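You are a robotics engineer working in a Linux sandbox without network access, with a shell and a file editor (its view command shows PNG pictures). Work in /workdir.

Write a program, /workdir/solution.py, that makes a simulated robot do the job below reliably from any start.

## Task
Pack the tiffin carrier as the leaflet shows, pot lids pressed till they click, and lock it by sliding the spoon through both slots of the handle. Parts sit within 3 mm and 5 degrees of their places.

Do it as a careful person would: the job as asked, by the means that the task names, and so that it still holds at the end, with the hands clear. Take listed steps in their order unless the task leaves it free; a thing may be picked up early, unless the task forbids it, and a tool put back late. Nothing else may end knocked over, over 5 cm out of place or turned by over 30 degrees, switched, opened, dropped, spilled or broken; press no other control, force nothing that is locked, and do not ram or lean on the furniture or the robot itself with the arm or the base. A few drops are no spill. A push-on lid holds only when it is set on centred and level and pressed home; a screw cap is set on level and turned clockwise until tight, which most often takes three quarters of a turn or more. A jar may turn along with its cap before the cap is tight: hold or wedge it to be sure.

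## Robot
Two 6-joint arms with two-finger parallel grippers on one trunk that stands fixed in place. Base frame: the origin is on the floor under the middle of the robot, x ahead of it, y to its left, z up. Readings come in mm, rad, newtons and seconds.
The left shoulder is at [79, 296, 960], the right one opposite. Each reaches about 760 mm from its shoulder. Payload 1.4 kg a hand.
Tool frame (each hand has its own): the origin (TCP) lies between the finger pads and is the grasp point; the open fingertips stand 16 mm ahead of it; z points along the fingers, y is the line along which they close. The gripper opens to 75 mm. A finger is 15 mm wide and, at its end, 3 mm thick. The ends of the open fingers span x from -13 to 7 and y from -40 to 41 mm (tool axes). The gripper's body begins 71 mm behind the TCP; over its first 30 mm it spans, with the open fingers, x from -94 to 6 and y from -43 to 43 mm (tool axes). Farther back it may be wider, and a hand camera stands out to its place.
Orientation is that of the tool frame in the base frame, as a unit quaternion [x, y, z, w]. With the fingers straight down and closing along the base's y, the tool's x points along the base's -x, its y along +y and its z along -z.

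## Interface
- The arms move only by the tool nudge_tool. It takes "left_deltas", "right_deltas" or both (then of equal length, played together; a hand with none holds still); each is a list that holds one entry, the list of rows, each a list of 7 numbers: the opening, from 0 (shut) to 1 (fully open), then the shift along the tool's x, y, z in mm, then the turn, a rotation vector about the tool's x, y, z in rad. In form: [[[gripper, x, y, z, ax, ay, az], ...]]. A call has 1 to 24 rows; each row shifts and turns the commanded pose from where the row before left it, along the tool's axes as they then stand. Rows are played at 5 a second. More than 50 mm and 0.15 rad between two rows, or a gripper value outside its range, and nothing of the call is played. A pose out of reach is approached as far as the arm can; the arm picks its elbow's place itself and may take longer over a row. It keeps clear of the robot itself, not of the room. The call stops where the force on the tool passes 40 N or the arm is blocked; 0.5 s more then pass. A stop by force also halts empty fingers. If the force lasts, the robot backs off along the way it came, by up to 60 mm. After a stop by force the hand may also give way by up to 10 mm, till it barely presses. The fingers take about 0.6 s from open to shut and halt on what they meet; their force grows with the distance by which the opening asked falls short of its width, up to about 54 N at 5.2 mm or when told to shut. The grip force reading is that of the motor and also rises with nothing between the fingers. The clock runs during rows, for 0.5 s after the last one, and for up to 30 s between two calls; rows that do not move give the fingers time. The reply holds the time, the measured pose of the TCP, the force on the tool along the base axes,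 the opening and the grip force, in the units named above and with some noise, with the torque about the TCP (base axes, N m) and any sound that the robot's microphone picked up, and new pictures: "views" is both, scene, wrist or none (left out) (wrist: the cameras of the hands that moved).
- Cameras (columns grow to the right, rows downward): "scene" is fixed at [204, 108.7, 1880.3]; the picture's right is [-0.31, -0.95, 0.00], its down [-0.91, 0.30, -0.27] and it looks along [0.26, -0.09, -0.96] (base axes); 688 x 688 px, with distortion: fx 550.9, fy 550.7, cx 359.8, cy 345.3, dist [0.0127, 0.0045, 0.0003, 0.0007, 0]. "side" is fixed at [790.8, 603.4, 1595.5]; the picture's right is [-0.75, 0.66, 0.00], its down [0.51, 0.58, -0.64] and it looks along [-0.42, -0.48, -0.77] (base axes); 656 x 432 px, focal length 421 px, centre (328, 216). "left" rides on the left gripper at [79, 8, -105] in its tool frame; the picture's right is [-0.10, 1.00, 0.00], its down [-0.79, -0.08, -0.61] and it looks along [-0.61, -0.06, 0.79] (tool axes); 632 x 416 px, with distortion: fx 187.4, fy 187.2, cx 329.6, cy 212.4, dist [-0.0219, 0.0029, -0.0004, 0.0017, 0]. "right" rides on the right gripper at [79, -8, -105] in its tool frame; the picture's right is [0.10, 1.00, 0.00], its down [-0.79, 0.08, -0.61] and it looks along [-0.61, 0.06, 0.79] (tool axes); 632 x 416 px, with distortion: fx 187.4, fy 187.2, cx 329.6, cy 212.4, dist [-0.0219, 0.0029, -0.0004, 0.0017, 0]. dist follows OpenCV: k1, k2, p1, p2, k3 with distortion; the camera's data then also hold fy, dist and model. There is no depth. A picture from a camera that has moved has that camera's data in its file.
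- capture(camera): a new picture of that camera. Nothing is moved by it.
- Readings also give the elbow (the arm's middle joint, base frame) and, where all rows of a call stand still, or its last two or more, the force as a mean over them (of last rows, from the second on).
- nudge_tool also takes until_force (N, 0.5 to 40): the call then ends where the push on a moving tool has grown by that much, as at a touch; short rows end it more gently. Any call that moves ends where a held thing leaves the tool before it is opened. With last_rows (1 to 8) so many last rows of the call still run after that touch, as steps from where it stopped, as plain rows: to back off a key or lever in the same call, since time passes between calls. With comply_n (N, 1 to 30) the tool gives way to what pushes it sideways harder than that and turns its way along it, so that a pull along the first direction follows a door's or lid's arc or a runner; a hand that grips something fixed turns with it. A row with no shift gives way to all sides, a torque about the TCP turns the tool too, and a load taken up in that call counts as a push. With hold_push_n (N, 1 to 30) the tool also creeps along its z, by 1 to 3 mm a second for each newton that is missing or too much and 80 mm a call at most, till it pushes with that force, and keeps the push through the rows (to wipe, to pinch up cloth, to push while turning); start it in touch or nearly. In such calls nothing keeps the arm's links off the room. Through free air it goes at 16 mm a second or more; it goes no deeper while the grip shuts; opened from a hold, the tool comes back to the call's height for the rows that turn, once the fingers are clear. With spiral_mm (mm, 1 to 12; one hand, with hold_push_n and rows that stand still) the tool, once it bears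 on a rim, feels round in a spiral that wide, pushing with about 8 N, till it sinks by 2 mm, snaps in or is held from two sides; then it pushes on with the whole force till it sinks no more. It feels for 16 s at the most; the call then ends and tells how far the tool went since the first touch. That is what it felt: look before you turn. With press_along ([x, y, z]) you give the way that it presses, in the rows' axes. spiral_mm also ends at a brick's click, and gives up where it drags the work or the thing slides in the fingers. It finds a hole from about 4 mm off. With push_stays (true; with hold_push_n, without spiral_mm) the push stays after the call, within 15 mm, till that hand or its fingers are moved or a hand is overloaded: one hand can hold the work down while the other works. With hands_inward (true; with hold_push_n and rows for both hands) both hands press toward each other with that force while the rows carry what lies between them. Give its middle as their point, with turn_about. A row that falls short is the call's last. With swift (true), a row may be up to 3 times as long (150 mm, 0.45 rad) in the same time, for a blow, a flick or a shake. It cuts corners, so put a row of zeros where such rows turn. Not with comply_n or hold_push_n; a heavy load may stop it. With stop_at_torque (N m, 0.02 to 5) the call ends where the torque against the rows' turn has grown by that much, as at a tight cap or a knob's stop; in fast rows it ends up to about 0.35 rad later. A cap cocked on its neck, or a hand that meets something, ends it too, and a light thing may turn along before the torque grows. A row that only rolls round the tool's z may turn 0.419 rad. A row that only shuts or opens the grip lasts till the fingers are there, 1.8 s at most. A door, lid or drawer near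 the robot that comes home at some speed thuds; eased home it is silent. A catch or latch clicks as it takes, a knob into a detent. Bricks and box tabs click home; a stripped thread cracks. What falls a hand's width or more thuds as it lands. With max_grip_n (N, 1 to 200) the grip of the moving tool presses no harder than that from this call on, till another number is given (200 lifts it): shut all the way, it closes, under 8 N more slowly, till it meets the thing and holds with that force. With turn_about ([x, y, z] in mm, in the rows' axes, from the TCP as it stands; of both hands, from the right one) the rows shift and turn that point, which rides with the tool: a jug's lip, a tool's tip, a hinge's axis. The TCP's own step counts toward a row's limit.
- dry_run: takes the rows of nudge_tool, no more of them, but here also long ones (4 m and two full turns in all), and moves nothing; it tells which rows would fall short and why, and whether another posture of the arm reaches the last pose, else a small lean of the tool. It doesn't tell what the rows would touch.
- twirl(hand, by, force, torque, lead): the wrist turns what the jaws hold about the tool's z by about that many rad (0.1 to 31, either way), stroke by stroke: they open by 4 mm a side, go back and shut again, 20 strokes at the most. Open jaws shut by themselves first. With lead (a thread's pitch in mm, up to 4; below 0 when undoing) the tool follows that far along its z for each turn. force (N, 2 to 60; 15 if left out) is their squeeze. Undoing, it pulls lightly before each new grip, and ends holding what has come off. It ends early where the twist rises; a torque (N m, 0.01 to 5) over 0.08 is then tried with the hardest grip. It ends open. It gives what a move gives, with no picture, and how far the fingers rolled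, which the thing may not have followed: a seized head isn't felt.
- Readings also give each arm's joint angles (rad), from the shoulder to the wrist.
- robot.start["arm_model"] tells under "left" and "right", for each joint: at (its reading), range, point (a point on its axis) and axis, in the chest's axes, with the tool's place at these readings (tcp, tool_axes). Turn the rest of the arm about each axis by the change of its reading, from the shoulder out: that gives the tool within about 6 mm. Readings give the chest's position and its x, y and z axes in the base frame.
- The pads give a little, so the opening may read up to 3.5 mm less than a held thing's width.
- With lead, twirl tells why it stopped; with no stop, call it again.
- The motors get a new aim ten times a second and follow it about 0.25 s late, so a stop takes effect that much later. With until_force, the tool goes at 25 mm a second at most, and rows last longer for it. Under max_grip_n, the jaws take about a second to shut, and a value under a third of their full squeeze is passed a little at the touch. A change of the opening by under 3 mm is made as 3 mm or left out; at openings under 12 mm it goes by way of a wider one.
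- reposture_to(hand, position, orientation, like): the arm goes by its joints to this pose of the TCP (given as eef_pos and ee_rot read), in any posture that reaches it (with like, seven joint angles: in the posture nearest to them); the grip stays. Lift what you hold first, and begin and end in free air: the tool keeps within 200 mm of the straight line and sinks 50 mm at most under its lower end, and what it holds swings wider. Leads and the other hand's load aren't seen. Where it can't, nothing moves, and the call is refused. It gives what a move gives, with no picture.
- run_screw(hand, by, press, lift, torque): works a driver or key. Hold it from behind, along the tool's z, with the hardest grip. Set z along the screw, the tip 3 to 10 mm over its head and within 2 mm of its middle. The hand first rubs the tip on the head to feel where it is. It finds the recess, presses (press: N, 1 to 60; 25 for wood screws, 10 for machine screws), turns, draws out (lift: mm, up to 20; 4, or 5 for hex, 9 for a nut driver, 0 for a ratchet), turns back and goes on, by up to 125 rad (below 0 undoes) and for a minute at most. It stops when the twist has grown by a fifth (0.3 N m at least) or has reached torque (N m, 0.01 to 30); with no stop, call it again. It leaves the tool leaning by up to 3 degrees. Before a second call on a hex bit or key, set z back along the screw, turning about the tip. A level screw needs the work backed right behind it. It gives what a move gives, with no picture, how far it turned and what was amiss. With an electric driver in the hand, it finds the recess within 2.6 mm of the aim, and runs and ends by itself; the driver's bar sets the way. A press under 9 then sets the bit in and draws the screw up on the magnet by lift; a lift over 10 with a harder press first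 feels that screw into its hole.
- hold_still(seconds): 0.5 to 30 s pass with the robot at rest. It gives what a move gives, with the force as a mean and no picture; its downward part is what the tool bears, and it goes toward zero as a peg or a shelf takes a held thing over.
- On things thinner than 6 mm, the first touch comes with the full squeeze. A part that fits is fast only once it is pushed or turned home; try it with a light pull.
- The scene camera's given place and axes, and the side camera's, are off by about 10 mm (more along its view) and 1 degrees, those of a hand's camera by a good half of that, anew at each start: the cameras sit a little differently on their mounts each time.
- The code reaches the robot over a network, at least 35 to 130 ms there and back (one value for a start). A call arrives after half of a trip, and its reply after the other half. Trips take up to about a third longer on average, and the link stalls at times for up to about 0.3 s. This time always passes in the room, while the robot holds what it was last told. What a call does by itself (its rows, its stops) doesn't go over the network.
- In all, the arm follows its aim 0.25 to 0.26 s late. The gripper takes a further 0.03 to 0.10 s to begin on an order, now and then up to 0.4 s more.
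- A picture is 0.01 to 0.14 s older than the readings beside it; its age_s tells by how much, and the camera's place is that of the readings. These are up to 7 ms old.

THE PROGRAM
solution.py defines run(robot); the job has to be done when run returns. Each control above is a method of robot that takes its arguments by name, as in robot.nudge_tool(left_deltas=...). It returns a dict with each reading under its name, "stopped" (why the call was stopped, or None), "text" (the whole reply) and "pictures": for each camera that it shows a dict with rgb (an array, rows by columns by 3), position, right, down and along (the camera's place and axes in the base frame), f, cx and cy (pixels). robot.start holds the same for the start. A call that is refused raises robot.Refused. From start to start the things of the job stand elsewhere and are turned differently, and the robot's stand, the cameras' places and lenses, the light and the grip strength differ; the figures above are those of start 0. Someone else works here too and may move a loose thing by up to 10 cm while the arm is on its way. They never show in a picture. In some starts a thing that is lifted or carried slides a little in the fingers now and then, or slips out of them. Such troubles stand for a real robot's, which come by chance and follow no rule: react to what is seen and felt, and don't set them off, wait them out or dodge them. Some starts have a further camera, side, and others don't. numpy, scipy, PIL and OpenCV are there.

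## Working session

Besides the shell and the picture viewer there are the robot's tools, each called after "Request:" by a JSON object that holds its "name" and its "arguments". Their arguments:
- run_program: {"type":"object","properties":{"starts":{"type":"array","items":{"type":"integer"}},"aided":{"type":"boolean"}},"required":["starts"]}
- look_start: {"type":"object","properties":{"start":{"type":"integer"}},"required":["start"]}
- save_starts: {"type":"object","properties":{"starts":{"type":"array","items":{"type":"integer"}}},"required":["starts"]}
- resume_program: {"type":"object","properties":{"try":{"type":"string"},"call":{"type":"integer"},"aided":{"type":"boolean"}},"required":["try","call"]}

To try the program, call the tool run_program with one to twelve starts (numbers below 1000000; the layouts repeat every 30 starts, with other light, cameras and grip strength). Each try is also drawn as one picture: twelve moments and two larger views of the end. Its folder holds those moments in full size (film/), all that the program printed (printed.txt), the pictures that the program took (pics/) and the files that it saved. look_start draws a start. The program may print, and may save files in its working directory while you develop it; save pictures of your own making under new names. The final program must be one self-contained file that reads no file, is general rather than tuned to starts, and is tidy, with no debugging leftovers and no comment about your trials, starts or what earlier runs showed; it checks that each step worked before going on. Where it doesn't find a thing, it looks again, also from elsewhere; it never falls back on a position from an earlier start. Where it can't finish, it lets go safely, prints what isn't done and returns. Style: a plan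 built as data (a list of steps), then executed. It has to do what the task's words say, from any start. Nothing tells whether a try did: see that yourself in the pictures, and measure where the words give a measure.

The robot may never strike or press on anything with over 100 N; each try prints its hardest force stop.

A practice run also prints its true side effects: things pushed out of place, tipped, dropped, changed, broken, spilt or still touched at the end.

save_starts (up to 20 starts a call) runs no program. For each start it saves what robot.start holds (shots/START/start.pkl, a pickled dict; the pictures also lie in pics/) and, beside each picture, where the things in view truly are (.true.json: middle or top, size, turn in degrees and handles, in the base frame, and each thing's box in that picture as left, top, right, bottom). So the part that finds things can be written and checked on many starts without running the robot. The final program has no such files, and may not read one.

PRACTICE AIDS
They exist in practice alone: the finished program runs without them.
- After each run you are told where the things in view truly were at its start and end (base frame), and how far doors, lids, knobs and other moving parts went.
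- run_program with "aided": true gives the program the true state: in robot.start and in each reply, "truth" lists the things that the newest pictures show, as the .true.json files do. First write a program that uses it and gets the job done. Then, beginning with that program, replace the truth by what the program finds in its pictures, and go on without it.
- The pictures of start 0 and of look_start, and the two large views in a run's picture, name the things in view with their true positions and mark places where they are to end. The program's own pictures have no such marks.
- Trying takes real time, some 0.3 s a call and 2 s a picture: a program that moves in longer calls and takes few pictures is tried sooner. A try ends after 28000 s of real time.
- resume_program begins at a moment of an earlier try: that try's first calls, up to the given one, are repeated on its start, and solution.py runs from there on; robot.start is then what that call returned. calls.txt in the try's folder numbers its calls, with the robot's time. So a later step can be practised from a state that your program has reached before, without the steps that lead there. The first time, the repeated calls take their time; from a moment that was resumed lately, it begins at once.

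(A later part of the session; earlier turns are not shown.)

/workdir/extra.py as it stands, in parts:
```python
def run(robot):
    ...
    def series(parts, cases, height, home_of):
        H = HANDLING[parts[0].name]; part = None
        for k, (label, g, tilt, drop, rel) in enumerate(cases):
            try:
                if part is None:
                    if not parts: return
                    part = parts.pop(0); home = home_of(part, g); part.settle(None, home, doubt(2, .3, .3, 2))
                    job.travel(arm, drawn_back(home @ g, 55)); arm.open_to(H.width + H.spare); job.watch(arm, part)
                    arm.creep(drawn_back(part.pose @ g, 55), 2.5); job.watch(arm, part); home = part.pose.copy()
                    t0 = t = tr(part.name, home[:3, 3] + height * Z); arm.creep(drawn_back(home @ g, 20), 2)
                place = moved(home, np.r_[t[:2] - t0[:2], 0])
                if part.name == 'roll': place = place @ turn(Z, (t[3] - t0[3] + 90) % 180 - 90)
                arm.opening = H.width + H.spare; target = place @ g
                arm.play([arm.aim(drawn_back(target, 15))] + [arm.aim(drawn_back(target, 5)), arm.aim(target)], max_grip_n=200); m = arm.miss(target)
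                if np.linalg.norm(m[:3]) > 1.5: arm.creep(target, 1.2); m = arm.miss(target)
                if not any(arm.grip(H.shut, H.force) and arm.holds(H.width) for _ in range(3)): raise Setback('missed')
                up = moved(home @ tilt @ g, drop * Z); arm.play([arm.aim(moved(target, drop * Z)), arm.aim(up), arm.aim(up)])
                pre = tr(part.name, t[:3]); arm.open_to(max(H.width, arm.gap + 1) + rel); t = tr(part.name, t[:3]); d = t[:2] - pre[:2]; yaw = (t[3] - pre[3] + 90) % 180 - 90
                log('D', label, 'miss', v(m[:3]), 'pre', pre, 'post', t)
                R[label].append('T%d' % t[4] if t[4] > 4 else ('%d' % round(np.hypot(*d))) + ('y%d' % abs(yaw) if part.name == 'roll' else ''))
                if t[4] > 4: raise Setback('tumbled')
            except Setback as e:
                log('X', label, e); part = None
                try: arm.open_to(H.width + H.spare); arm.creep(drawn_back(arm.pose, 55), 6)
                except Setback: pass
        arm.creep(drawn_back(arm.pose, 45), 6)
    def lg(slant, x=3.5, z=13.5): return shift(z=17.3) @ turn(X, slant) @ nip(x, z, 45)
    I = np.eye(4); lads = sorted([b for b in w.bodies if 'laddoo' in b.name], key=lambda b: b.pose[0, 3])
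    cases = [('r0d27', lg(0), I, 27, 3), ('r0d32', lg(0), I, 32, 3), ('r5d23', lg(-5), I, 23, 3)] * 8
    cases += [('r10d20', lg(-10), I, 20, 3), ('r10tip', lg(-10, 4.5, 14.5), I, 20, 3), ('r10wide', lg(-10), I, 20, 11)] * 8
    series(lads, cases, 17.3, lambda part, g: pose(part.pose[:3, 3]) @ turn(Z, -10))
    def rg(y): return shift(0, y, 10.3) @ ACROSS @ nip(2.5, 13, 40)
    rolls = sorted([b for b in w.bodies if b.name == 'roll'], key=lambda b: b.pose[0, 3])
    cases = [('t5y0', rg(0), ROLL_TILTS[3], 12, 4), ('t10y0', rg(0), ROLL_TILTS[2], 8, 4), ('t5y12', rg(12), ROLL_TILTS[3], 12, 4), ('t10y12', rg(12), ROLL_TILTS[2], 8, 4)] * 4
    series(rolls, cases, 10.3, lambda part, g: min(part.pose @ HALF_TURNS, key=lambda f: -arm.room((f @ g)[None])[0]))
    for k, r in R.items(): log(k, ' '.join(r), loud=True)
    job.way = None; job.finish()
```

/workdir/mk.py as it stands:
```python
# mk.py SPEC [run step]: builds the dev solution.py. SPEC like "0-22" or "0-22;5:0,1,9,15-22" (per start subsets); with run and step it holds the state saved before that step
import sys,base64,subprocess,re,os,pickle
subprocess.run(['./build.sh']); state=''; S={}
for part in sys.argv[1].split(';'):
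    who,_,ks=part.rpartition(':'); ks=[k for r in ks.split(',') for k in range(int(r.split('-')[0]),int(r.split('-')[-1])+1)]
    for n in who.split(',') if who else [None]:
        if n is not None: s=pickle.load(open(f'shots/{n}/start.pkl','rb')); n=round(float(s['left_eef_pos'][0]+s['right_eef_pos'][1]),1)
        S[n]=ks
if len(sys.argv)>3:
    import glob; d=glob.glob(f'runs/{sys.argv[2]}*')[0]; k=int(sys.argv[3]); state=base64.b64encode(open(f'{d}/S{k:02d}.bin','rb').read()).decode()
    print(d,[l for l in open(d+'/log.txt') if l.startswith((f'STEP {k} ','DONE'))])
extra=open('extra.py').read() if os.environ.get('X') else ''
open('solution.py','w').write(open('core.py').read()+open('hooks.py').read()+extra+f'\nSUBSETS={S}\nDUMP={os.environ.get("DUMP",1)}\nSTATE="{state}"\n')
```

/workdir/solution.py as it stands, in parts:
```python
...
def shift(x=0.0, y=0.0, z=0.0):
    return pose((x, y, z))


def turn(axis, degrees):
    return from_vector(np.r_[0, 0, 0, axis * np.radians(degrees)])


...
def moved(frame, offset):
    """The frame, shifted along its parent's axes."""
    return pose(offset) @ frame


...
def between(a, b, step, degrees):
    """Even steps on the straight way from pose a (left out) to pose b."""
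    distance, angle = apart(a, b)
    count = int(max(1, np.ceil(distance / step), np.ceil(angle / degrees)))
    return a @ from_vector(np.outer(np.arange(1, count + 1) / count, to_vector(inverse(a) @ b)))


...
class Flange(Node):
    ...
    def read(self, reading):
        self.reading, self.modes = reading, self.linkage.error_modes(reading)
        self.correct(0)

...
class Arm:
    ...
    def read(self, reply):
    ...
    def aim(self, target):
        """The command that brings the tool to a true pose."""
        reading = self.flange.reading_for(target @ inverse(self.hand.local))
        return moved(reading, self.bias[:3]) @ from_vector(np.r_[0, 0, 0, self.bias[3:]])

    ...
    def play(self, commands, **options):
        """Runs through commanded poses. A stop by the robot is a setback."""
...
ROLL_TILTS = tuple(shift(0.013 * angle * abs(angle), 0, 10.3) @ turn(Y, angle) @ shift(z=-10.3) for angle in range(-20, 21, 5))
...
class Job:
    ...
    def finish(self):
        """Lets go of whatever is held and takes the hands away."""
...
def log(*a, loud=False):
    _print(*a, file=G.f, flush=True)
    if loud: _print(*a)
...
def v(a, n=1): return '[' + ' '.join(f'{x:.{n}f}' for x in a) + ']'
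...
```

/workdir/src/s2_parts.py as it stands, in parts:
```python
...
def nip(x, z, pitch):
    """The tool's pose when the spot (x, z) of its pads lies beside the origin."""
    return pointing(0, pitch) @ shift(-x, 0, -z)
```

```bash
cd /workdir && export OMP_NUM_THREADS=1 && cat ry.py; python3 ry.py 037; sed -n '/^def finger_cuts/,$p' src/s2_parts.py; grep -n "def nip" -B2 -A14 src/s*.py | cut -c1-200
```

```text
from rt import *
import re
A=[]
for d in sorted(sum((glob.glob(f'runs/{r}*') for r in sys.argv[1:]),[])):
    run=d[5:]; L=open(d+'/log.txt').read()
    if not os.path.exists(d+'/S20.bin'): continue
    job=state(run,20); w=job.world; g,y=square(w['green tin']),square(w['yellow tin'])
    t=L[L.index('STEP 17'):L.index('STEP 20') if 'STEP 20' in L else None]; n=int(re.findall(r'LOOK (\d+)',t)[-1])
    # gauge: green tin, from all truths in that stretch
    tr=[pickle.load(open(f'{d}/L{int(k):03d}.pkl','rb'))[2] for k in re.findall(r'LOOK (\d+)',t)]
    tr=[x for x in tr if x and any(q['name']=='green tin' for q in x)]
    if not tr: continue
    gt=[q for q in tr[-1] if q['name']=='green tin'][0]; rolls=[q for q in tr[-1] if q['name']=='pitha roll']
    yt=[q for q in tr[-1] if q['name']=='yellow tin']
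    dyaw=(gt['yaw']-90-yaw_of(g)+90)%180-90; M=pose(gt['centre'])@turn(Z,dyaw)@pose(-carry(g,[0,0,28]))
    Y=M@y; out=''
    for x in 34,0,-34:
        if not rolls: break
        p=min((carry(inverse(Y),q['centre']) for q in rolls),key=lambda p:np.hypot(p[0]-x,p[1])); e=p-[x,0,13.7]
        b=min((b for b in w.bodies if b.name=='roll'),key=lambda b:np.linalg.norm(carry(inverse(y),b.pose[:3,3])[:2]-[x,0])); q=carry(inverse(y),b.pose[:3,3])-[x,0,0]
        out+=f' | {v(e[:2])} est {v(q[:2])}'
        if np.abs(e[:2]).max()<6: A.append(np.r_[x,e[:2],q[:2]])
    print(run,'y-g',v(six(inverse(g)@y)),'yt' if yt else '',out)
A=np.array(A); print(A[:,1:].mean(0),A[:,1:].std(0),(A[:,1:3]-A[:,3:]).std(0))
for x in 34,0,-34: print(x,A[A[:,0]==x,1:].mean(0),A[A[:,0]==x,1:].std(0))
037_start150 y-g [-0.5 1.6 50.4 0.2 0.1 -0.1]   | [-0.1 -1.6] est [0.4 -1.2] | [-0.6 -2.4] est [2.3 -0.2] | [-1.1 -3.1] est [-0.5 -0.9]
037_start151 y-g [-0.7 -0.7 50.5 0.2 -0.1 -0.1]   | [1.3 -0.6] est [0.0 -0.1] | [-0.4 -0.1] est [0.3 -0.4] | [-0.6 -1.2] est [-0.1 -1.2]
037_start153 y-g [-1.4 0.0 50.6 0.1 0.0 -1.1]   | [-0.8 -0.3] est [-0.1 -0.3] | [1.9 -0.0] est [2.0 0.1] | [0.7 -0.8] est [1.4 -0.6]
037_start154 y-g [0.4 1.1 50.6 0.2 0.2 -0.1]   | [0.2 -0.1] est [-0.3 -0.7] | [0.5 -1.9] est [0.7 -0.9] | [0.3 -1.8] est [-0.5 -0.5]
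037_start159 y-g [-1.1 -1.1 50.5 0.1 -0.0 0.0]   | [-0.0 1.1] est [0.3 0.3] | [0.0 0.3] est [1.8 0.2] | [-0.6 -1.7] est [-0.3 -0.7]
037_start160 y-g [0.9 0.2 50.5 0.1 0.2 -0.3]   | [-0.1 0.5] est [0.1 0.7] | [0.7 0.2] est [0.8 -0.6] | [-2.0 1.0] est [-1.9 0.5]
037_start163 y-g [0.2 1.7 50.3 0.1 0.1 -0.3]   | [1.0 -0.7] est [1.6 -0.4] | [-0.7 -0.9] est [-0.3 -0.8] | [-0.5 -0.5] est [-0.4 -0.2]
[-0.  -0.7  0.4 -0.4] [0.9 1.1 1.  0.5] [0.8 0.8]
34 [ 0.2 -0.3  0.3 -0.2] [0.7 0.8 0.6 0.6]
0 [ 0.2 -0.7  1.1 -0.4] [0.9 1.  0.9 0.4]
-34 [-0.5 -1.2 -0.3 -0.5] [0.8 1.2 0.9 0.5]
def finger_cuts(gap):
    """The corners of the cuts through both fingers, as (finger, cut, corner, xyz)."""
    cuts = np.array([list(product((back, FINGER_FRONT), (gap / 2, gap / 2 + thickness), [z]))
                     for z, back, thickness in FINGER])
    return np.array([cuts, cuts * [1, -1, 1]])


@lru_cache
def gripper_balls(gap):
    """Points with radii that cover the fingers, the palm, the motor and the camera, with a margin far from the tips."""
    balls = []
    for z in np.r_[16:-28:-4, -28:-64:-7]:
        back, thickness = (np.interp(-z, -FINGER[:, 0], FINGER[:, column]) for column in (1, 2))
        x = FINGER_FRONT - 0.35 * thickness
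        while True:
            radius = np.interp(x, (back, FINGER_FRONT), (min(thickness, 8), thickness)) / 2
            balls += [(max(x, back + 0.7 * radius), side * (gap / 2 + radius), z, radius) for side in (-1, 1)]
            if x < back + 0.7 * radius:
                break
            x -= radius + 2
    width = max(46, gap / 2 + 24)
    balls += list(product(np.linspace(-83, -3, 7), np.linspace(11 - width, width - 11, 6), [-75], [14]))
    balls += list(product((-91, 5), (3 - width, width - 3), (-64, -75, -85), [6]))
    balls += list(product(range(-89, 4, 9), (5 - width, width - 5), [-61], [5]))
    balls += [(-84, 0, -96, 16)] + [(-44, 0, z, 30) for z in range(-100, -201, -20)]
    balls = np.r_[np.array(balls, float), CAMERA_BALLS]
    balls[:, 3] += np.interp(-balls[:, 2], (30, 60), (0, 2.5))
    return balls


def gripper_shape(gap, side):
    """The edges of the fingers that their own camera sees. The two grippers mirror each other."""
    shape = Shape()
    front = np.c_[np.full(8, 6.9), FINGER[1:9, 2] + 0.15, FINGER[1:9, 0]]
    back = np.c_[FINGER[1:6, 1], (10.4 - FINGER[1:6, 0]) / 22.5, FINGER[1:6, 0]]
    edges = [(sign, edge) for sign in (1, -1) for edge in [front] + [back] * (gap > 40)]
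    edges.append((1, np.array([[7.5, 5, -60.9], [7.5, 20, -60.9]])))
    if gap > 60:
        edges += [(1, np.array([[3, 24.15, -61.1], [-14, 24.15, -61.1]])),
                  (-1, np.array([[7.8, -8, -62.9], [7.8, -33, -62.9]])),
                  (-1, np.array([[4.6, -35.1, -64], [4.6, -35.1, -69]]))]
    for sign, edge in edges:
        shape.path((edge + [0, gap / 2, 0]) * [1, -sign * side, 1], spacing=2)
    return shape


def pinch(depth, pitch):
    """The tool's pose when its pads reach that deep below a level edge along x, centred on the origin."""
    cos, sin = np.cos(np.radians(pitch)), np.sin(np.radians(pitch))
    front = FINGER[0, 0] - (depth + min(sin, 0) * 10) / cos
    span = (26.8 - 0.92 * front) / (cos + 0.92 * sin)
    return pointing(0, pitch) @ shift(span / 2 * cos - FINGER_FRONT, 0, -front - span / 2 * sin)


def nip(x, z, pitch):
    """The tool's pose when the spot (x, z) of its pads lies beside the origin."""
    return pointing(0, pitch) @ shift(-x, 0, -z)


src/s2_parts.py-223-
src/s2_parts.py-224-
src/s2_parts.py:225:def nip(x, z, pitch):
src/s2_parts.py-226-    """The tool's pose when the spot (x, z) of its pads lies beside the origin."""
src/s2_parts.py-227-    return pointing(0, pitch) @ shift(-x, 0, -z)
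src/s2_parts.py-228-
src/s2_parts.py-229-
```

```bash
cd /workdir && for s in 151 163 160; do python3 lg.py 037_start$s 17 17 | tail -16 | cut -c1-200; done
```

```text
c449 r4 [507.5 -425.3 833.8] lag [0.2 0.6 1.1] 0.3 F [2 -0 -2] g18.9 T[497 -440 821 y-90 t0]
LOOK 117 c450 r h[1.4 0.1 0.1] fg0.46  | roll 150 s0.57 d[0 0 0 0.1 0 0]
c452 r30 [589.9 -45.2 956.3] lag [0 1.0 -1.0] 0.2 F [-5 -2 -1] g18.9 T[581 -74 945 y72 t5]
LOOK 118 c453 r h[0 0.2 -0.4] fg0.54  | roll 150 s0.62 d[0 0.1 0 0 0 0]
c454 r1 [588.6 -45.2 953.3] lag [1.0 -0.2 -0.3] 0.2 F [5 2 1] g18.9 T[579 -74 941 y73 t5]
c455 r3 [588.6 -46.0 915.2] lag [1.4 1.0 1.2] 0.3 F [3 1 0] g18.9 T[579 -74 904 y73 t4]
c456 r1 [590.5 -45.4 918.8] lag [0 1.1 -1.3] 0.3 F [-1 -0 -1] g18.9 T[581 -73 908 y73 t5]
c457 r1 [589.5 -44.4 917.0] lag [0.2 0.5 -0.9] 0.5 F [5 2 1] g18.9 T[581 -73 905 y73 t5]
LOOK 119 c458 r h[0.8 0.4 0.3] fg0.54
c459 r2 [589.2 -44.2 900.7] lag [0.2 0.8 -0.3] 0.4 F [3 0 2] g18.9 T[581 -74 890 y72 t4]
c460 r1 [589.1 -44.7 898.3] lag [0.3 1.3 2.1] 0.2 F [3 1 0] g24.8
c461 r2 [586.6 -42.9 926.7] lag [0.6 -0.3 1.0] 0.6 F [2 0 -1] g24.8
LOOK 120 c462 r h[0 -0.6 -0.1] fg0.52  | roll 29 s0.58 d[-1.3 0.5 0 0 0 0.7]
MISFIT roll [0.7 0 0.8] [-0.6 0.4 0 0 0 0.8]
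FRAME [555.6 -38.7 758.8 -0.1 -0.2 162.7] | yellow tin [-0.5 -0.1 105.6 -0.6 -0.7 0.1]  | roll [-33.9 -0.4 108.6 1.1 -1.0 -179.2] T[582 -74 878 y78 t54]
TRUE roll [35.1 -1.8 36.0] yaw 5 tilt 54 basetilt 1 est [-0.6 0.4 0 0 0 0.8] goal [34.0 0 3.4]
c470 r2 [399.5 -496.6 779.9] lag [-2.3 -0.4 -0.8] 0.5 F [1 -0 1] g19.9
c471 r4 [398.0 -495.6 833.3] lag [-1.3 -0.8 -0.3] 0.5 F [1 -0 -2] g19.9 T[390 -489 822 y-90 t0]
LOOK 125 c472 r h[0.8 -0.7 0.7] fg0.40  | roll 175 s0.36 d[0.1 -0.1 0.1 0.2 0 0]
c474 r30 [582.8 -91.8 956.9] lag [-0.3 -0.4 -2.5] 0.3 F [1 -1 -1] g19.9 T[568 -98 947 y72 t6]
LOOK 126 c475 r h[0.2 -0.1 -0.4] fg0.44  | roll 175 s0.53 d[0.1 -0.2 0.1 -0.1 0 0]
c476 r1 [584.0 -92.3 954.3] lag [0.1 -0.3 -2.1] 0.2 F [-4 -1 -1] g19.9 T[569 -97 944 y72 t6]
c477 r3 [583.2 -92.7 915.0] lag [2.2 0.3 0.3] 0.4 F [3 2 0] g19.9 T[568 -96 904 y73 t6]
c478 r1 [585.9 -91.6 918.7] lag [1.3 -0.4 -1.7] 0.5 F [-4 -1 -1] g19.9 T[571 -96 909 y73 t6]
LOOK 127 c479 r h[-0.3 0.1 -0.3] fg0.54  | frame 462 s0.33 d[-0.3 1.2 0 0 -0.1 -0.3] | roll 90 s0.39 d[0 -0.1 0.1 -0.1 0 0]
c480 r2 [586.2 -94.0 897.7] lag [1.1 0.5 -1.8] 0.2 F [1 0 1] g19.9 T[571 -98 887 y72 t6]
c481 r1 [586.5 -93.5 898.0] lag [0.8 0 -2.1] 0.4 F [0 0 0] g24.9
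c482 r3 [583.6 -92.0 925.6] lag [1.2 -0.3 0.6] 0.3 F [-0 0 -0] g24.9
LOOK 128 c483 r h[0.4 -0.6 0.4] fg0.50  | frame 499 s0.32 d[0.8 -1.6 0 0 0 0] | roll 45 s0.45 d[0.7 0.2 0 0 0 -0.3]
MISFIT roll [1.7 0 0.2] [1.6 -0.4 0 0 0 -0.2]
FRAME [552.3 -88.0 759.5 -0.1 0.1 160.9] | yellow tin [-0.7 -1.2 105.1 -0.3 0.9 0.4]  | roll [-36.3 -1.1 109.0 -1.5 -0.4 -179.8] T[573 -98 879 y73 t1]
TRUE roll [34.5 0.7 37.0] yaw 1 tilt 1 basetilt 1 est [1.6 -0.4 0 0 0 -0.2] goal [34.0 0 3.4]
c474 r4 [503.2 -305.2 834.2] lag [2.0 -0.6 4.0] 0.2 F [1 1 -2] g18.7 T[497 -340 822 y-90 t0]
LOOK 130 c475 r h[0.8 0.4 0.1] fg0.51  | roll 137 s0.51 d[0 0.1 -0.1 0.1 0 -0.1]
c477 r30 [585.6 63.0 958.8] lag [2.5 -0.7 0] 0.3 F [-6 -2 -3] g18.7 T[585 16 948 y73 t12]
LOOK 131 c478 r h[0 -0.3 -0.7] fg0.55  | frame 445 s0.29 d[-0.4 2.2 -0.1 0 0.1 0] | roll 141 s0.53 d[0 0.1 0 0.1 0 -0.1]
c479 r1 [585.7 62.9 955.0] lag [2.4 0.2 0.8] 0.3 F [-5 -3 -2] g18.7 T[584 17 944 y74 t11]
c480 r3 [585.7 64.2 916.3] lag [3.3 -0.6 2.1] 0.1 F [6 1 -0] g18.7 T[585 17 904 y74 t11]
c481 r1 [586.8 63.6 916.4] lag [3.0 -0.4 2.9] 0.2 F [4 2 0] g18.7 T[585 18 904 y74 t11]
LOOK 132 c482 r h[0.6 0.1 0.6] fg0.57
c483 r2 [587.5 62.4 898.5] lag [2.7 0.3 1.6] 0.3 F [4 2 0] g18.7 T[586 18 888 y74 t11]
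c484 r1 [587.4 62.7 897.1] lag [2.7 -0.1 3.0] 0.2 F [-6 -3 -0] g24.8
c485 r3 [582.3 64.7 925.8] lag [2.4 -0.3 2.6] 0.4 F [4 1 -1] g24.8
LOOK 133 c486 r h[0.3 -0.3 0.2] fg0.60
LOOK 134 c486 r h[0.3 -0.3 0.2] fg0.60
MISFIT roll [1.0 0 0] [0.9 -0.5 0 0 0 0]
FRAME [554.0 68.3 758.9 0.1 0.1 -15.8] | yellow tin [2.4 0.2 105.6 1.7 -0.1 -179.9]  | roll [37.2 -0.3 109.7 -0.1 -1.1 0.1] T[587 17 879 y78 t1]
TRUE roll [34.2 0.4 37.0] yaw 4 tilt 1 basetilt 1 est [0.9 -0.5 0 0 0 0] goal [34.0 0 3.4]
```

```bash
cd /workdir && cp extra.py extra038.py && grep -n "^FINGER" -A4 src/s2_parts.py && python3 - <<'E'
s=open('extra.py').read()
s=s.replace("up = moved(home @ tilt @ g, drop * Z); arm.play([arm.aim(moved(target, drop * Z)), arm.aim(up), arm.aim(up)])",
"""up = moved(home @ tilt @ g, drop * Z); via = [moved(target, drop * Z)]
                if part.name != 'roll': via += [moved(up, 30 * Z), moved(up, [-20, 20, 45]), moved(up, [-40, 40, 45]), moved(up, [-20, 20, 45]), moved(up, 30 * Z)]
                else: via += [between(via[0], up, 30, 6)[0]]
                arm.play([arm.aim(x) for x in via + [up, up]]); gap = arm.gap""")
s=s.replace("log('D', label, 'miss', v(m[:3]), 'pre', pre, 'post', t)","log('D', label, 'miss', v(m[:3]), 'pre', pre, 'post', t, 'gap', gap)")
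a=s.index("    cases = [('r0d27'"); b=s.index("    series(lads")
s=s[:a]+"""    def hg(slant, pitch, h): return shift(z=17.3 + h) @ turn(X, slant) @ nip(7 if pitch > 20 else 3, 16, pitch)
    cases = [('p45h0', hg(-10, 45, 0), I, 17, 3)] * 4 + [('p45h2', hg(-10, 45, 2), I, 17, 3)] * 4 + [('p10h2', hg(0, 10, 2), I, 17, 3)] * 3 + [('p45h4', hg(0, 45, 4), I, 17, 3)] * 4 + [('p45h6', hg(0, 45, 6), I, 17, 3)] * 3
"""+s[b:]
a=s.index("    cases = [('t5y0'"); b=s.index("    series(rolls")
s=s[:a]+"""    cases = [('t10y0', rg(0), ROLL_TILTS[2], 8, 4), ('t5y12', rg(12), ROLL_TILTS[3], 12, 4), ('t10y12', rg(12), ROLL_TILTS[2], 8, 4), ('t0y12', rg(12), ROLL_TILTS[4], 16, 4), ('t5y0', rg(0), ROLL_TILTS[3], 12, 4), ('t10y6', rg(6), ROLL_TILTS[2], 8, 4)] * 4
"""+s[b:]
s=s.replace("except Setback as e:\n                log('X'","except (Setback, robot.Refused) as e:\n                log('X'")
s=s.replace("    job.way = None; job.finish()\n    job.way = None; job.finish()","    job.way = None; job.finish()")
open('extra.py','w').write(s)
E
X=1 DUMP=0 python3 mk.py 0-22 && python3 -c "
import ast;ast.parse(open('solution.py').read())" && sed -n 1,60p extra.py | tail -32
```

```text
162:FINGER = np.array([[16, -3, 2.8], [14, -5, 3.1], [8, -11.7, 4.2], [0, -19.8, 5.5], [-10, -28.1, 7.2],
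163-                   [-22, -38, 12], [-34, -51, 17], [-44, -68, 21], [-52, -94, 24.1], [-63, -94, 24.1]])
164:FINGER_FRONT = 7.0
165-PALM = np.array(list(product((-94, 8), (-46, 46), (-62, -88))), float)
166-MOTOR = np.array(list(product((-70, -15), (-29, 29), (-88, -130))), float)
167-CAMERA_BALLS = np.array([(x, 0, -120, 7) for x in range(-10, 81, 10)] + [(90, 0, -113, 27)], float)
168-EXTREMITIES = np.r_[CAMERA_BALLS[-1:], [(-84, -35, -75, 14), (-84, 35, -75, 14), (0, 0, 0, 25)]]
                    arm.creep(drawn_back(part.pose @ g, 55), 2.5); job.watch(arm, part); home = part.pose.copy()
                    t0 = t = tr(part.name, home[:3, 3] + height * Z); arm.creep(drawn_back(home @ g, 20), 2)
                place = moved(home, np.r_[t[:2] - t0[:2], 0])
                if part.name == 'roll': place = place @ turn(Z, (t[3] - t0[3] + 90) % 180 - 90)
                arm.opening = H.width + H.spare; target = place @ g
                arm.play([arm.aim(drawn_back(target, 15))] + [arm.aim(drawn_back(target, 5)), arm.aim(target)], max_grip_n=200); m = arm.miss(target)
                if np.linalg.norm(m[:3]) > 1.5: arm.creep(target, 1.2); m = arm.miss(target)
                if not any(arm.grip(H.shut, H.force) and arm.holds(H.width) for _ in range(3)): raise Setback('missed')
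                up = moved(home @ tilt @ g, drop * Z); via = [moved(target, drop * Z)]
                if part.name != 'roll': via += [moved(up, 30 * Z), moved(up, [-20, 20, 45]), moved(up, [-40, 40, 45]), moved(up, [-20, 20, 45]), moved(up, 30 * Z)]
                else: via += [between(via[0], up, 30, 6)[0]]
                arm.play([arm.aim(x) for x in via + [up, up]]); gap = arm.gap
                pre = tr(part.name, t[:3]); arm.open_to(max(H.width, arm.gap + 1) + rel); t = tr(part.name, t[:3]); d = t[:2] - pre[:2]; yaw = (t[3] - pre[3] + 90) % 180 - 90
                log('D', label, 'miss', v(m[:3]), 'pre', pre, 'post', t, 'gap', gap)
                R[label].append('T%d' % t[4] if t[4] > 4 else ('%d' % round(np.hypot(*d))) + ('y%d' % abs(yaw) if part.name == 'roll' else ''))
                if t[4] > 4: raise Setback('tumbled')
            except (Setback, robot.Refused) as e:
                log('X', label, e); part = None
                try: arm.open_to(H.width + H.spare); arm.creep(drawn_back(arm.pose, 55), 6)
                except Setback: pass
        arm.creep(drawn_back(arm.pose, 45), 6)
    def lg(slant, x=3.5, z=13.5): return shift(z=17.3) @ turn(X, slant) @ nip(x, z, 45)
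    I = np.eye(4); lads = sorted([b for b in w.bodies if 'laddoo' in b.name], key=lambda b: b.pose[0, 3])
    def hg(slant, pitch, h): return shift(z=17.3 + h) @ turn(X, slant) @ nip(7 if pitch > 20 else 3, 16, pitch)
    cases = [('p45h0', hg(-10, 45, 0), I, 17, 3)] * 4 + [('p45h2', hg(-10, 45, 2), I, 17, 3)] * 4 + [('p10h2', hg(0, 10, 2), I, 17, 3)] * 3 + [('p45h4', hg(0, 45, 4), I, 17, 3)] * 4 + [('p45h6', hg(0, 45, 6), I, 17, 3)] * 3
    series(lads, cases, 17.3, lambda part, g: pose(part.pose[:3, 3]) @ turn(Z, -10))
    def rg(y): return shift(0, y, 10.3) @ ACROSS @ nip(2.5, 13, 40)
    rolls = sorted([b for b in w.bodies if b.name == 'roll'], key=lambda b: b.pose[0, 3])
    cases = [('t10y0', rg(0), ROLL_TILTS[2], 8, 4), ('t5y12', rg(12), ROLL_TILTS[3], 12, 4), ('t10y12', rg(12), ROLL_TILTS[2], 8, 4), ('t0y12', rg(12), ROLL_TILTS[4], 16, 4), ('t5y0', rg(0), ROLL_TILTS[3], 12, 4), ('t10y6', rg(6), ROLL_TILTS[2], 8, 4)] * 4
    series(rolls, cases, 10.3, lambda part, g: min(part.pose @ HALF_TURNS, key=lambda f: -arm.room((f @ g)[None])[0]))
    for k, r in R.items(): log(k, ' '.join(r), loud=True)
    job.way = None; job.finish()
```

Request:
{"name": "run_program", "arguments": {"starts": [35,37,92,95,122,142], "aided": true}}

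```text
start 35: the program ran to its end; ended at 248 s after 185 calls; force stops 0; side effects: none; picture: runs/039_start35/film.png
truly, at the start (base frame, mm): red tin middle [420.0, 295.0, 787.0], turned -90.0 degrees; chutney pot middle [370.0, -215.0, 776.0], turned 0.0 degrees; chutney pot middle [370.0, -285.0, 776.0], turned -90.0 degrees; chutney pot middle [370.0, -355.0, 776.0], turned -90.0 degrees; pitha roll middle [343.0, -440.0, 769.0], turned -90.0 degrees; cross divider middle [550.0, -240.0, 777.0], turned 0.0 degrees; orange laddoo middle [520.0, -367.0, 777.0], turned 0.0 degrees; white coconut laddoo middle [520.0, -437.0, 777.0], turned 0.0 degrees; green tin middle [580.0, 295.0, 787.0], turned -90.0 degrees; orange laddoo middle [590.0, -367.0, 777.0], turned 0.0 degrees; pitha roll middle [395.0, -440.0, 769.0], turned -90.0 degrees; pitha roll middle [447.0, -440.0, 769.0], turned -90.0 degrees; white coconut laddoo middle [590.0, -437.0, 777.0], turned 0.0 degrees; carrier lid middle [556.0, 127.0, 771.0], turned 3.0 degrees; carrier handle middle [410.0, -50.0, 798.0], turned -90.0 degrees; locking spoon middle [325.0, -72.0, 775.0], turned -90.0 degrees
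truly, at the end (base frame, mm): red tin middle [420.0, 295.0, 787.0], turned -90.0 degrees; chutney pot middle [370.0, -215.0, 776.0], turned 0.0 degrees; chutney pot middle [370.0, -285.0, 776.0], turned -90.0 degrees; chutney pot middle [370.0, -355.0, 776.0], turned -90.0 degrees; pitha roll middle [345.0, -441.0, 769.0], turned -89.0 degrees; cross divider middle [550.0, -240.0, 777.0], turned 0.0 degrees; orange laddoo middle [516.0, -368.0, 777.0], turned -17.0 degrees; white coconut laddoo middle [517.0, -437.0, 777.0], turned 0.0 degrees; green tin middle [580.0, 295.0, 787.0], turned -90.0 degrees; orange laddoo middle [586.0, -368.0, 777.0], turned -2.0 degrees; pitha roll middle [392.0, -441.0, 769.0], turned -88.0 degrees; pitha roll middle [444.0, -440.0, 769.0], turned -89.0 degrees; white coconut laddoo middle [590.0, -437.0, 777.0], turned 0.0 degrees; carrier lid middle [556.0, 127.0, 771.0], turned 3.0 degrees; carrier handle middle [410.0, -50.0, 798.0], turned -90.0 degrees; locking spoon middle [325.0, -72.0, 775.0], turned -90.0 degrees
p45h0 2 0 0 0
p45h2 1 2 0 3
p10h2 1 0
p45h4 1 0 0
p45h6 0 1
t10y0 0y0
t10y12 0y0
t5y0 1y0
t10y6 3y1

start 37: the program ran to its end; ended at 223 s after 166 calls; force stops 0; side effects: none; picture: runs/039_start37/film.png
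truly, at the start (base frame, mm): red tin middle [420.0, 395.0, 787.0], turned -90.0 degrees; chutney pot middle [370.0, -115.0, 776.0], turned 0.0 degrees; chutney pot middle [370.0, -185.0, 776.0], turned -90.0 degrees; chutney pot middle [370.0, -255.0, 776.0], turned -90.0 degrees; pitha roll middle [343.0, -340.0, 769.0], turned -90.0 degrees; cross divider middle [550.0, -140.0, 777.0], turned 0.0 degrees; orange laddoo middle [520.0, -267.0, 777.0], turned 0.0 degrees; white coconut laddoo middle [520.0, -337.0, 777.0], turned 0.0 degrees; green tin middle [580.0, 398.0, 787.0], turned -90.0 degrees; orange laddoo middle [590.0, -267.0, 777.0], turned 0.0 degrees; pitha roll middle [395.0, -340.0, 769.0], turned -90.0 degrees; pitha roll middle [447.0, -340.0, 769.0], turned -90.0 degrees; white coconut laddoo middle [590.0, -337.0, 777.0], turned 0.0 degrees; carrier lid middle [551.0, 259.0, 771.0], turned -5.0 degrees; carrier handle middle [410.0, 50.0, 798.0], turned -90.0 degrees; locking spoon middle [325.0, 28.0, 775.0], turned -90.0 degrees
truly, at the end (base frame, mm): red tin middle [420.0, 395.0, 787.0], turned -90.0 degrees; chutney pot middle [370.0, -115.0, 776.0], turned 0.0 degrees; chutney pot middle [370.0, -185.0, 776.0], turned -90.0 degrees; chutney pot middle [370.0, -255.0, 776.0], turned -90.0 degrees; pitha roll middle [345.0, -339.0, 769.0], turned -90.0 degrees; cross divider middle [550.0, -140.0, 777.0], turned 0.0 degrees; orange laddoo middle [519.0, -268.0, 777.0], turned 0.0 degrees; white coconut laddoo middle [516.0, -337.0, 777.0], turned 1.0 degrees; green tin middle [580.0, 398.0, 787.0], turned -90.0 degrees; orange laddoo middle [590.0, -266.0, 777.0], turned 2.0 degrees; pitha roll middle [395.0, -339.0, 769.0],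 turned -90.0 degrees; pitha roll middle [446.0, -340.0, 769.0], turned -90.0 degrees; white coconut laddoo middle [551.0, -353.0, 776.0], turned -127.0 degrees; carrier lid middle [551.0, 259.0, 771.0], turned -5.0 degrees; carrier handle middle [410.0, 50.0, 798.0], turned -90.0 degrees; locking spoon middle [325.0, 28.0, 775.0], turned -90.0 degrees
p45h0 1 0 1 0
p45h2 0 1 1 0
p10h2 0 0
p45h4 0 T125
t10y0 2y0
t10y12 3y0
t5y0 2y1
t10y6 3y1

start 92: the program ran to its end; ended at 195 s after 144 calls; force stops 0; side effects: none; picture: runs/039_start92/film.png
truly, at the start (base frame, mm): red tin middle [370.0, 295.0, 787.0], turned -90.0 degrees; chutney pot middle [320.0, -215.0, 776.0], turned 0.0 degrees; chutney pot middle [320.0, -285.0, 776.0], turned -90.0 degrees; chutney pot middle [320.0, -355.0, 776.0], turned -90.0 degrees; pitha roll middle [293.0, -440.0, 769.0], turned -90.0 degrees; cross divider middle [500.0, -240.0, 777.0], turned 0.0 degrees; orange laddoo middle [470.0, -367.0, 777.0], turned 0.0 degrees; white coconut laddoo middle [470.0, -437.0, 777.0], turned 0.0 degrees; green tin middle [530.0, 295.0, 787.0], turned -90.0 degrees; orange laddoo middle [540.0, -367.0, 777.0], turned 0.0 degrees; pitha roll middle [345.0, -440.0, 769.0], turned -90.0 degrees; pitha roll middle [397.0, -440.0, 769.0], turned -90.0 degrees; white coconut laddoo middle [540.0, -437.0, 777.0], turned 0.0 degrees; carrier lid middle [514.0, 147.0, 771.0], turned 2.0 degrees; carrier handle middle [360.0, -50.0, 798.0], turned -90.0 degrees; locking spoon middle [275.0, -72.0, 775.0], turned -90.0 degrees
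truly, at the end (base frame, mm): red tin middle [370.0, 295.0, 787.0], turned -90.0 degrees; chutney pot middle [320.0, -215.0, 776.0], turned 0.0 degrees; chutney pot middle [320.0, -285.0, 776.0], turned -90.0 degrees; chutney pot middle [320.0, -355.0, 776.0], turned -90.0 degrees; pitha roll middle [293.0, -440.0, 769.0], turned -90.0 degrees; cross divider middle [500.0, -240.0, 777.0], turned 0.0 degrees; orange laddoo middle [467.0, -368.0, 777.0], turned 4.0 degrees; white coconut laddoo middle [475.0, -446.0, 778.0], turned 2.0 degrees; green tin middle [530.0, 295.0, 787.0], turned -90.0 degrees; orange laddoo middle [623.0, -411.0, 777.0], turned -1.0 degrees; pitha roll middle [344.0, -438.0, 769.0], turned -90.0 degrees; pitha roll middle [397.0, -440.0, 769.0], turned -88.0 degrees; white coconut laddoo middle [522.0, -425.0, 777.0], turned 4.0 degrees; carrier lid middle [514.0, 147.0, 771.0], turned 2.0 degrees; carrier handle middle [360.0, -50.0, 798.0], turned -90.0 degrees; locking spoon middle [275.0, -72.0, 775.0], turned -90.0 degrees
p45h0 1 0 0 0
p45h2 0 1 1 0
p10h2 1 T40
t10y0 0y0
t10y12 2y0
t5y0 1y1
t10y6 3y1

start 95: the program ran to its end; ended at 236 s after 172 calls; force stops 0; side effects: none; picture: runs/039_start95/film.png
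truly, at the start (base frame, mm): red tin middle [420.0, 295.0, 787.0], turned -90.0 degrees; chutney pot middle [370.0, -215.0, 776.0], turned 0.0 degrees; chutney pot middle [370.0, -285.0, 776.0], turned -90.0 degrees; chutney pot middle [370.0, -355.0, 776.0], turned -90.0 degrees; pitha roll middle [343.0, -440.0, 769.0], turned -90.0 degrees; cross divider middle [550.0, -240.0, 777.0], turned 0.0 degrees; orange laddoo middle [520.0, -367.0, 777.0], turned 0.0 degrees; white coconut laddoo middle [520.0, -437.0, 777.0], turned 0.0 degrees; green tin middle [580.0, 295.0, 787.0], turned -90.0 degrees; orange laddoo middle [590.0, -367.0, 777.0], turned 0.0 degrees; pitha roll middle [395.0, -440.0, 769.0], turned -90.0 degrees; pitha roll middle [447.0, -440.0, 769.0], turned -90.0 degrees; white coconut laddoo middle [590.0, -437.0, 777.0], turned 0.0 degrees; carrier lid middle [556.0, 127.0, 771.0], turned 3.0 degrees; carrier handle middle [410.0, -50.0, 798.0], turned -90.0 degrees; locking spoon middle [325.0, -72.0, 775.0], turned -90.0 degrees
truly, at the end (base frame, mm): red tin middle [420.0, 295.0, 787.0], turned -90.0 degrees; chutney pot middle [370.0, -215.0, 776.0], turned 0.0 degrees; chutney pot middle [370.0, -285.0, 776.0], turned -90.0 degrees; chutney pot middle [370.0, -355.0, 776.0], turned -90.0 degrees; pitha roll middle [341.0, -440.0, 769.0], turned -89.0 degrees; cross divider middle [550.0, -240.0, 777.0], turned 0.0 degrees; orange laddoo middle [515.0, -367.0, 777.0], turned -1.0 degrees; white coconut laddoo middle [520.0, -437.0, 777.0], turned 1.0 degrees; green tin middle [580.0, 295.0, 787.0], turned -90.0 degrees; orange laddoo middle [590.0, -367.0, 777.0], turned 0.0 degrees; pitha roll middle [396.0, -440.0, 769.0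], turned -89.0 degrees; pitha roll middle [448.0, -441.0, 769.0], turned -90.0 degrees; white coconut laddoo middle [590.0, -437.0, 777.0], turned 0.0 degrees; carrier lid middle [556.0, 127.0, 771.0], turned 3.0 degrees; carrier handle middle [410.0, -50.0, 798.0], turned -90.0 degrees; locking spoon middle [325.0, -72.0, 775.0], turned -90.0 degrees
p45h0 0 1 0 0
p45h2 0 0 1 0
p10h2 1 0
p45h4 1 0 0
p45h6 1 1 1
t10y0 3y1
t10y12 0y1
t5y0 2y0
t10y6 2y0

start 122: the program ran to its end; ended at 236 s after 168 calls; force stops 0; side effects: none; picture: runs/039_start122/film.png
truly, at the start (base frame, mm): red tin middle [370.0, 295.0, 787.0], turned -90.0 degrees; chutney pot middle [320.0, -215.0, 776.0], turned 0.0 degrees; chutney pot middle [320.0, -285.0, 776.0], turned -90.0 degrees; chutney pot middle [320.0, -355.0, 776.0], turned -90.0 degrees; pitha roll middle [293.0, -440.0, 769.0], turned -90.0 degrees; cross divider middle [500.0, -240.0, 777.0], turned 0.0 degrees; orange laddoo middle [470.0, -367.0, 777.0], turned 0.0 degrees; white coconut laddoo middle [470.0, -437.0, 777.0], turned 0.0 degrees; green tin middle [530.0, 295.0, 787.0], turned -90.0 degrees; orange laddoo middle [540.0, -367.0, 777.0], turned 0.0 degrees; pitha roll middle [345.0, -440.0, 769.0], turned -90.0 degrees; pitha roll middle [397.0, -440.0, 769.0], turned -90.0 degrees; white coconut laddoo middle [540.0, -437.0, 777.0], turned 0.0 degrees; carrier lid middle [514.0, 147.0, 771.0], turned 2.0 degrees; carrier handle middle [360.0, -50.0, 798.0], turned -90.0 degrees; locking spoon middle [275.0, -72.0, 775.0], turned -90.0 degrees
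truly, at the end (base frame, mm): red tin middle [370.0, 295.0, 787.0], turned -90.0 degrees; chutney pot middle [320.0, -215.0, 776.0], turned 0.0 degrees; chutney pot middle [320.0, -285.0, 776.0], turned -90.0 degrees; chutney pot middle [320.0, -355.0, 776.0], turned -90.0 degrees; pitha roll middle [293.0, -439.0, 769.0], turned -90.0 degrees; cross divider middle [500.0, -240.0, 777.0], turned 0.0 degrees; orange laddoo middle [469.0, -368.0, 777.0], turned -8.0 degrees; white coconut laddoo middle [468.0, -434.0, 777.0], turned 1.0 degrees; green tin middle [530.0, 295.0, 787.0], turned -90.0 degrees; orange laddoo middle [538.0, -366.0, 777.0], turned -2.0 degrees; pitha roll middle [345.0, -439.0, 769.0], turned -89.0 degrees; pitha roll middle [397.0, -441.0, 769.0], turned -89.0 degrees; white coconut laddoo middle [540.0, -437.0, 777.0], turned 0.0 degrees; carrier lid middle [514.0, 147.0, 771.0], turned 2.0 degrees; carrier handle middle [360.0, -50.0, 798.0], turned -90.0 degrees; locking spoon middle [275.0, -72.0, 775.0], turned -90.0 degrees
p45h0 2 1 0 1
p45h2 1 0 1 1
p10h2 0 1
p45h4 1 0 0
p45h6 0 0 0
t10y0 3y0
t10y12 2y1
t5y0 2y0
t10y6 2y1

start 142: the program ran to its end; ended at 205 s after 157 calls; force stops 0; side effects: none; picture: runs/039_start142/film.png
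truly, at the start (base frame, mm): red tin middle [370.0, 395.0, 787.0], turned -90.0 degrees; chutney pot middle [320.0, -115.0, 776.0], turned 0.0 degrees; chutney pot middle [320.0, -185.0, 776.0], turned -90.0 degrees; chutney pot middle [320.0, -255.0, 776.0], turned -90.0 degrees; pitha roll middle [293.0, -340.0, 769.0], turned -90.0 degrees; cross divider middle [500.0, -140.0, 777.0], turned 0.0 degrees; orange laddoo middle [470.0, -267.0, 777.0], turned 0.0 degrees; white coconut laddoo middle [470.0, -337.0, 777.0], turned 0.0 degrees; green tin middle [530.0, 395.0, 787.0], turned -90.0 degrees; orange laddoo middle [540.0, -267.0, 777.0], turned 0.0 degrees; pitha roll middle [345.0, -340.0, 769.0], turned -90.0 degrees; pitha roll middle [397.0, -340.0, 769.0], turned -90.0 degrees; white coconut laddoo middle [540.0, -337.0, 777.0], turned 0.0 degrees; carrier lid middle [506.0, 228.0, 771.0], turned -3.0 degrees; carrier handle middle [360.0, 50.0, 798.0], turned -90.0 degrees; locking spoon middle [275.0, 28.0, 775.0], turned -90.0 degrees
truly, at the end (base frame, mm): red tin middle [370.0, 395.0, 787.0], turned -90.0 degrees; chutney pot middle [320.0, -115.0, 776.0], turned 0.0 degrees; chutney pot middle [320.0, -185.0, 776.0], turned -90.0 degrees; chutney pot middle [320.0, -255.0, 776.0], turned -90.0 degrees; pitha roll middle [294.0, -340.0, 769.0], turned -90.0 degrees; cross divider middle [500.0, -140.0, 777.0], turned 0.0 degrees; orange laddoo middle [470.0, -268.0, 777.0], turned 0.0 degrees; white coconut laddoo middle [437.0, -363.0, 776.0], turned -82.0 degrees; green tin middle [530.0, 395.0, 787.0], turned -90.0 degrees; orange laddoo middle [538.0, -268.0, 777.0], turned 0.0 degrees; pitha roll middle [346.0, -339.0, 769.0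], turned -89.0 degrees; pitha roll middle [398.0, -340.0, 769.0], turned -88.0 degrees; white coconut laddoo middle [540.0, -337.0, 777.0], turned 1.0 degrees; carrier lid middle [506.0, 228.0, 771.0], turned -3.0 degrees; carrier handle middle [360.0, 50.0, 798.0], turned -90.0 degrees; locking spoon middle [275.0, 28.0, 775.0], turned -90.0 degrees
p45h0 1 0 1 0
p45h2 1 0 T125 0
p10h2 1 1
p45h4 0 0 0
t10y0 1y0
t10y12 1y1
t5y0 0y0
t10y6 3y2
```

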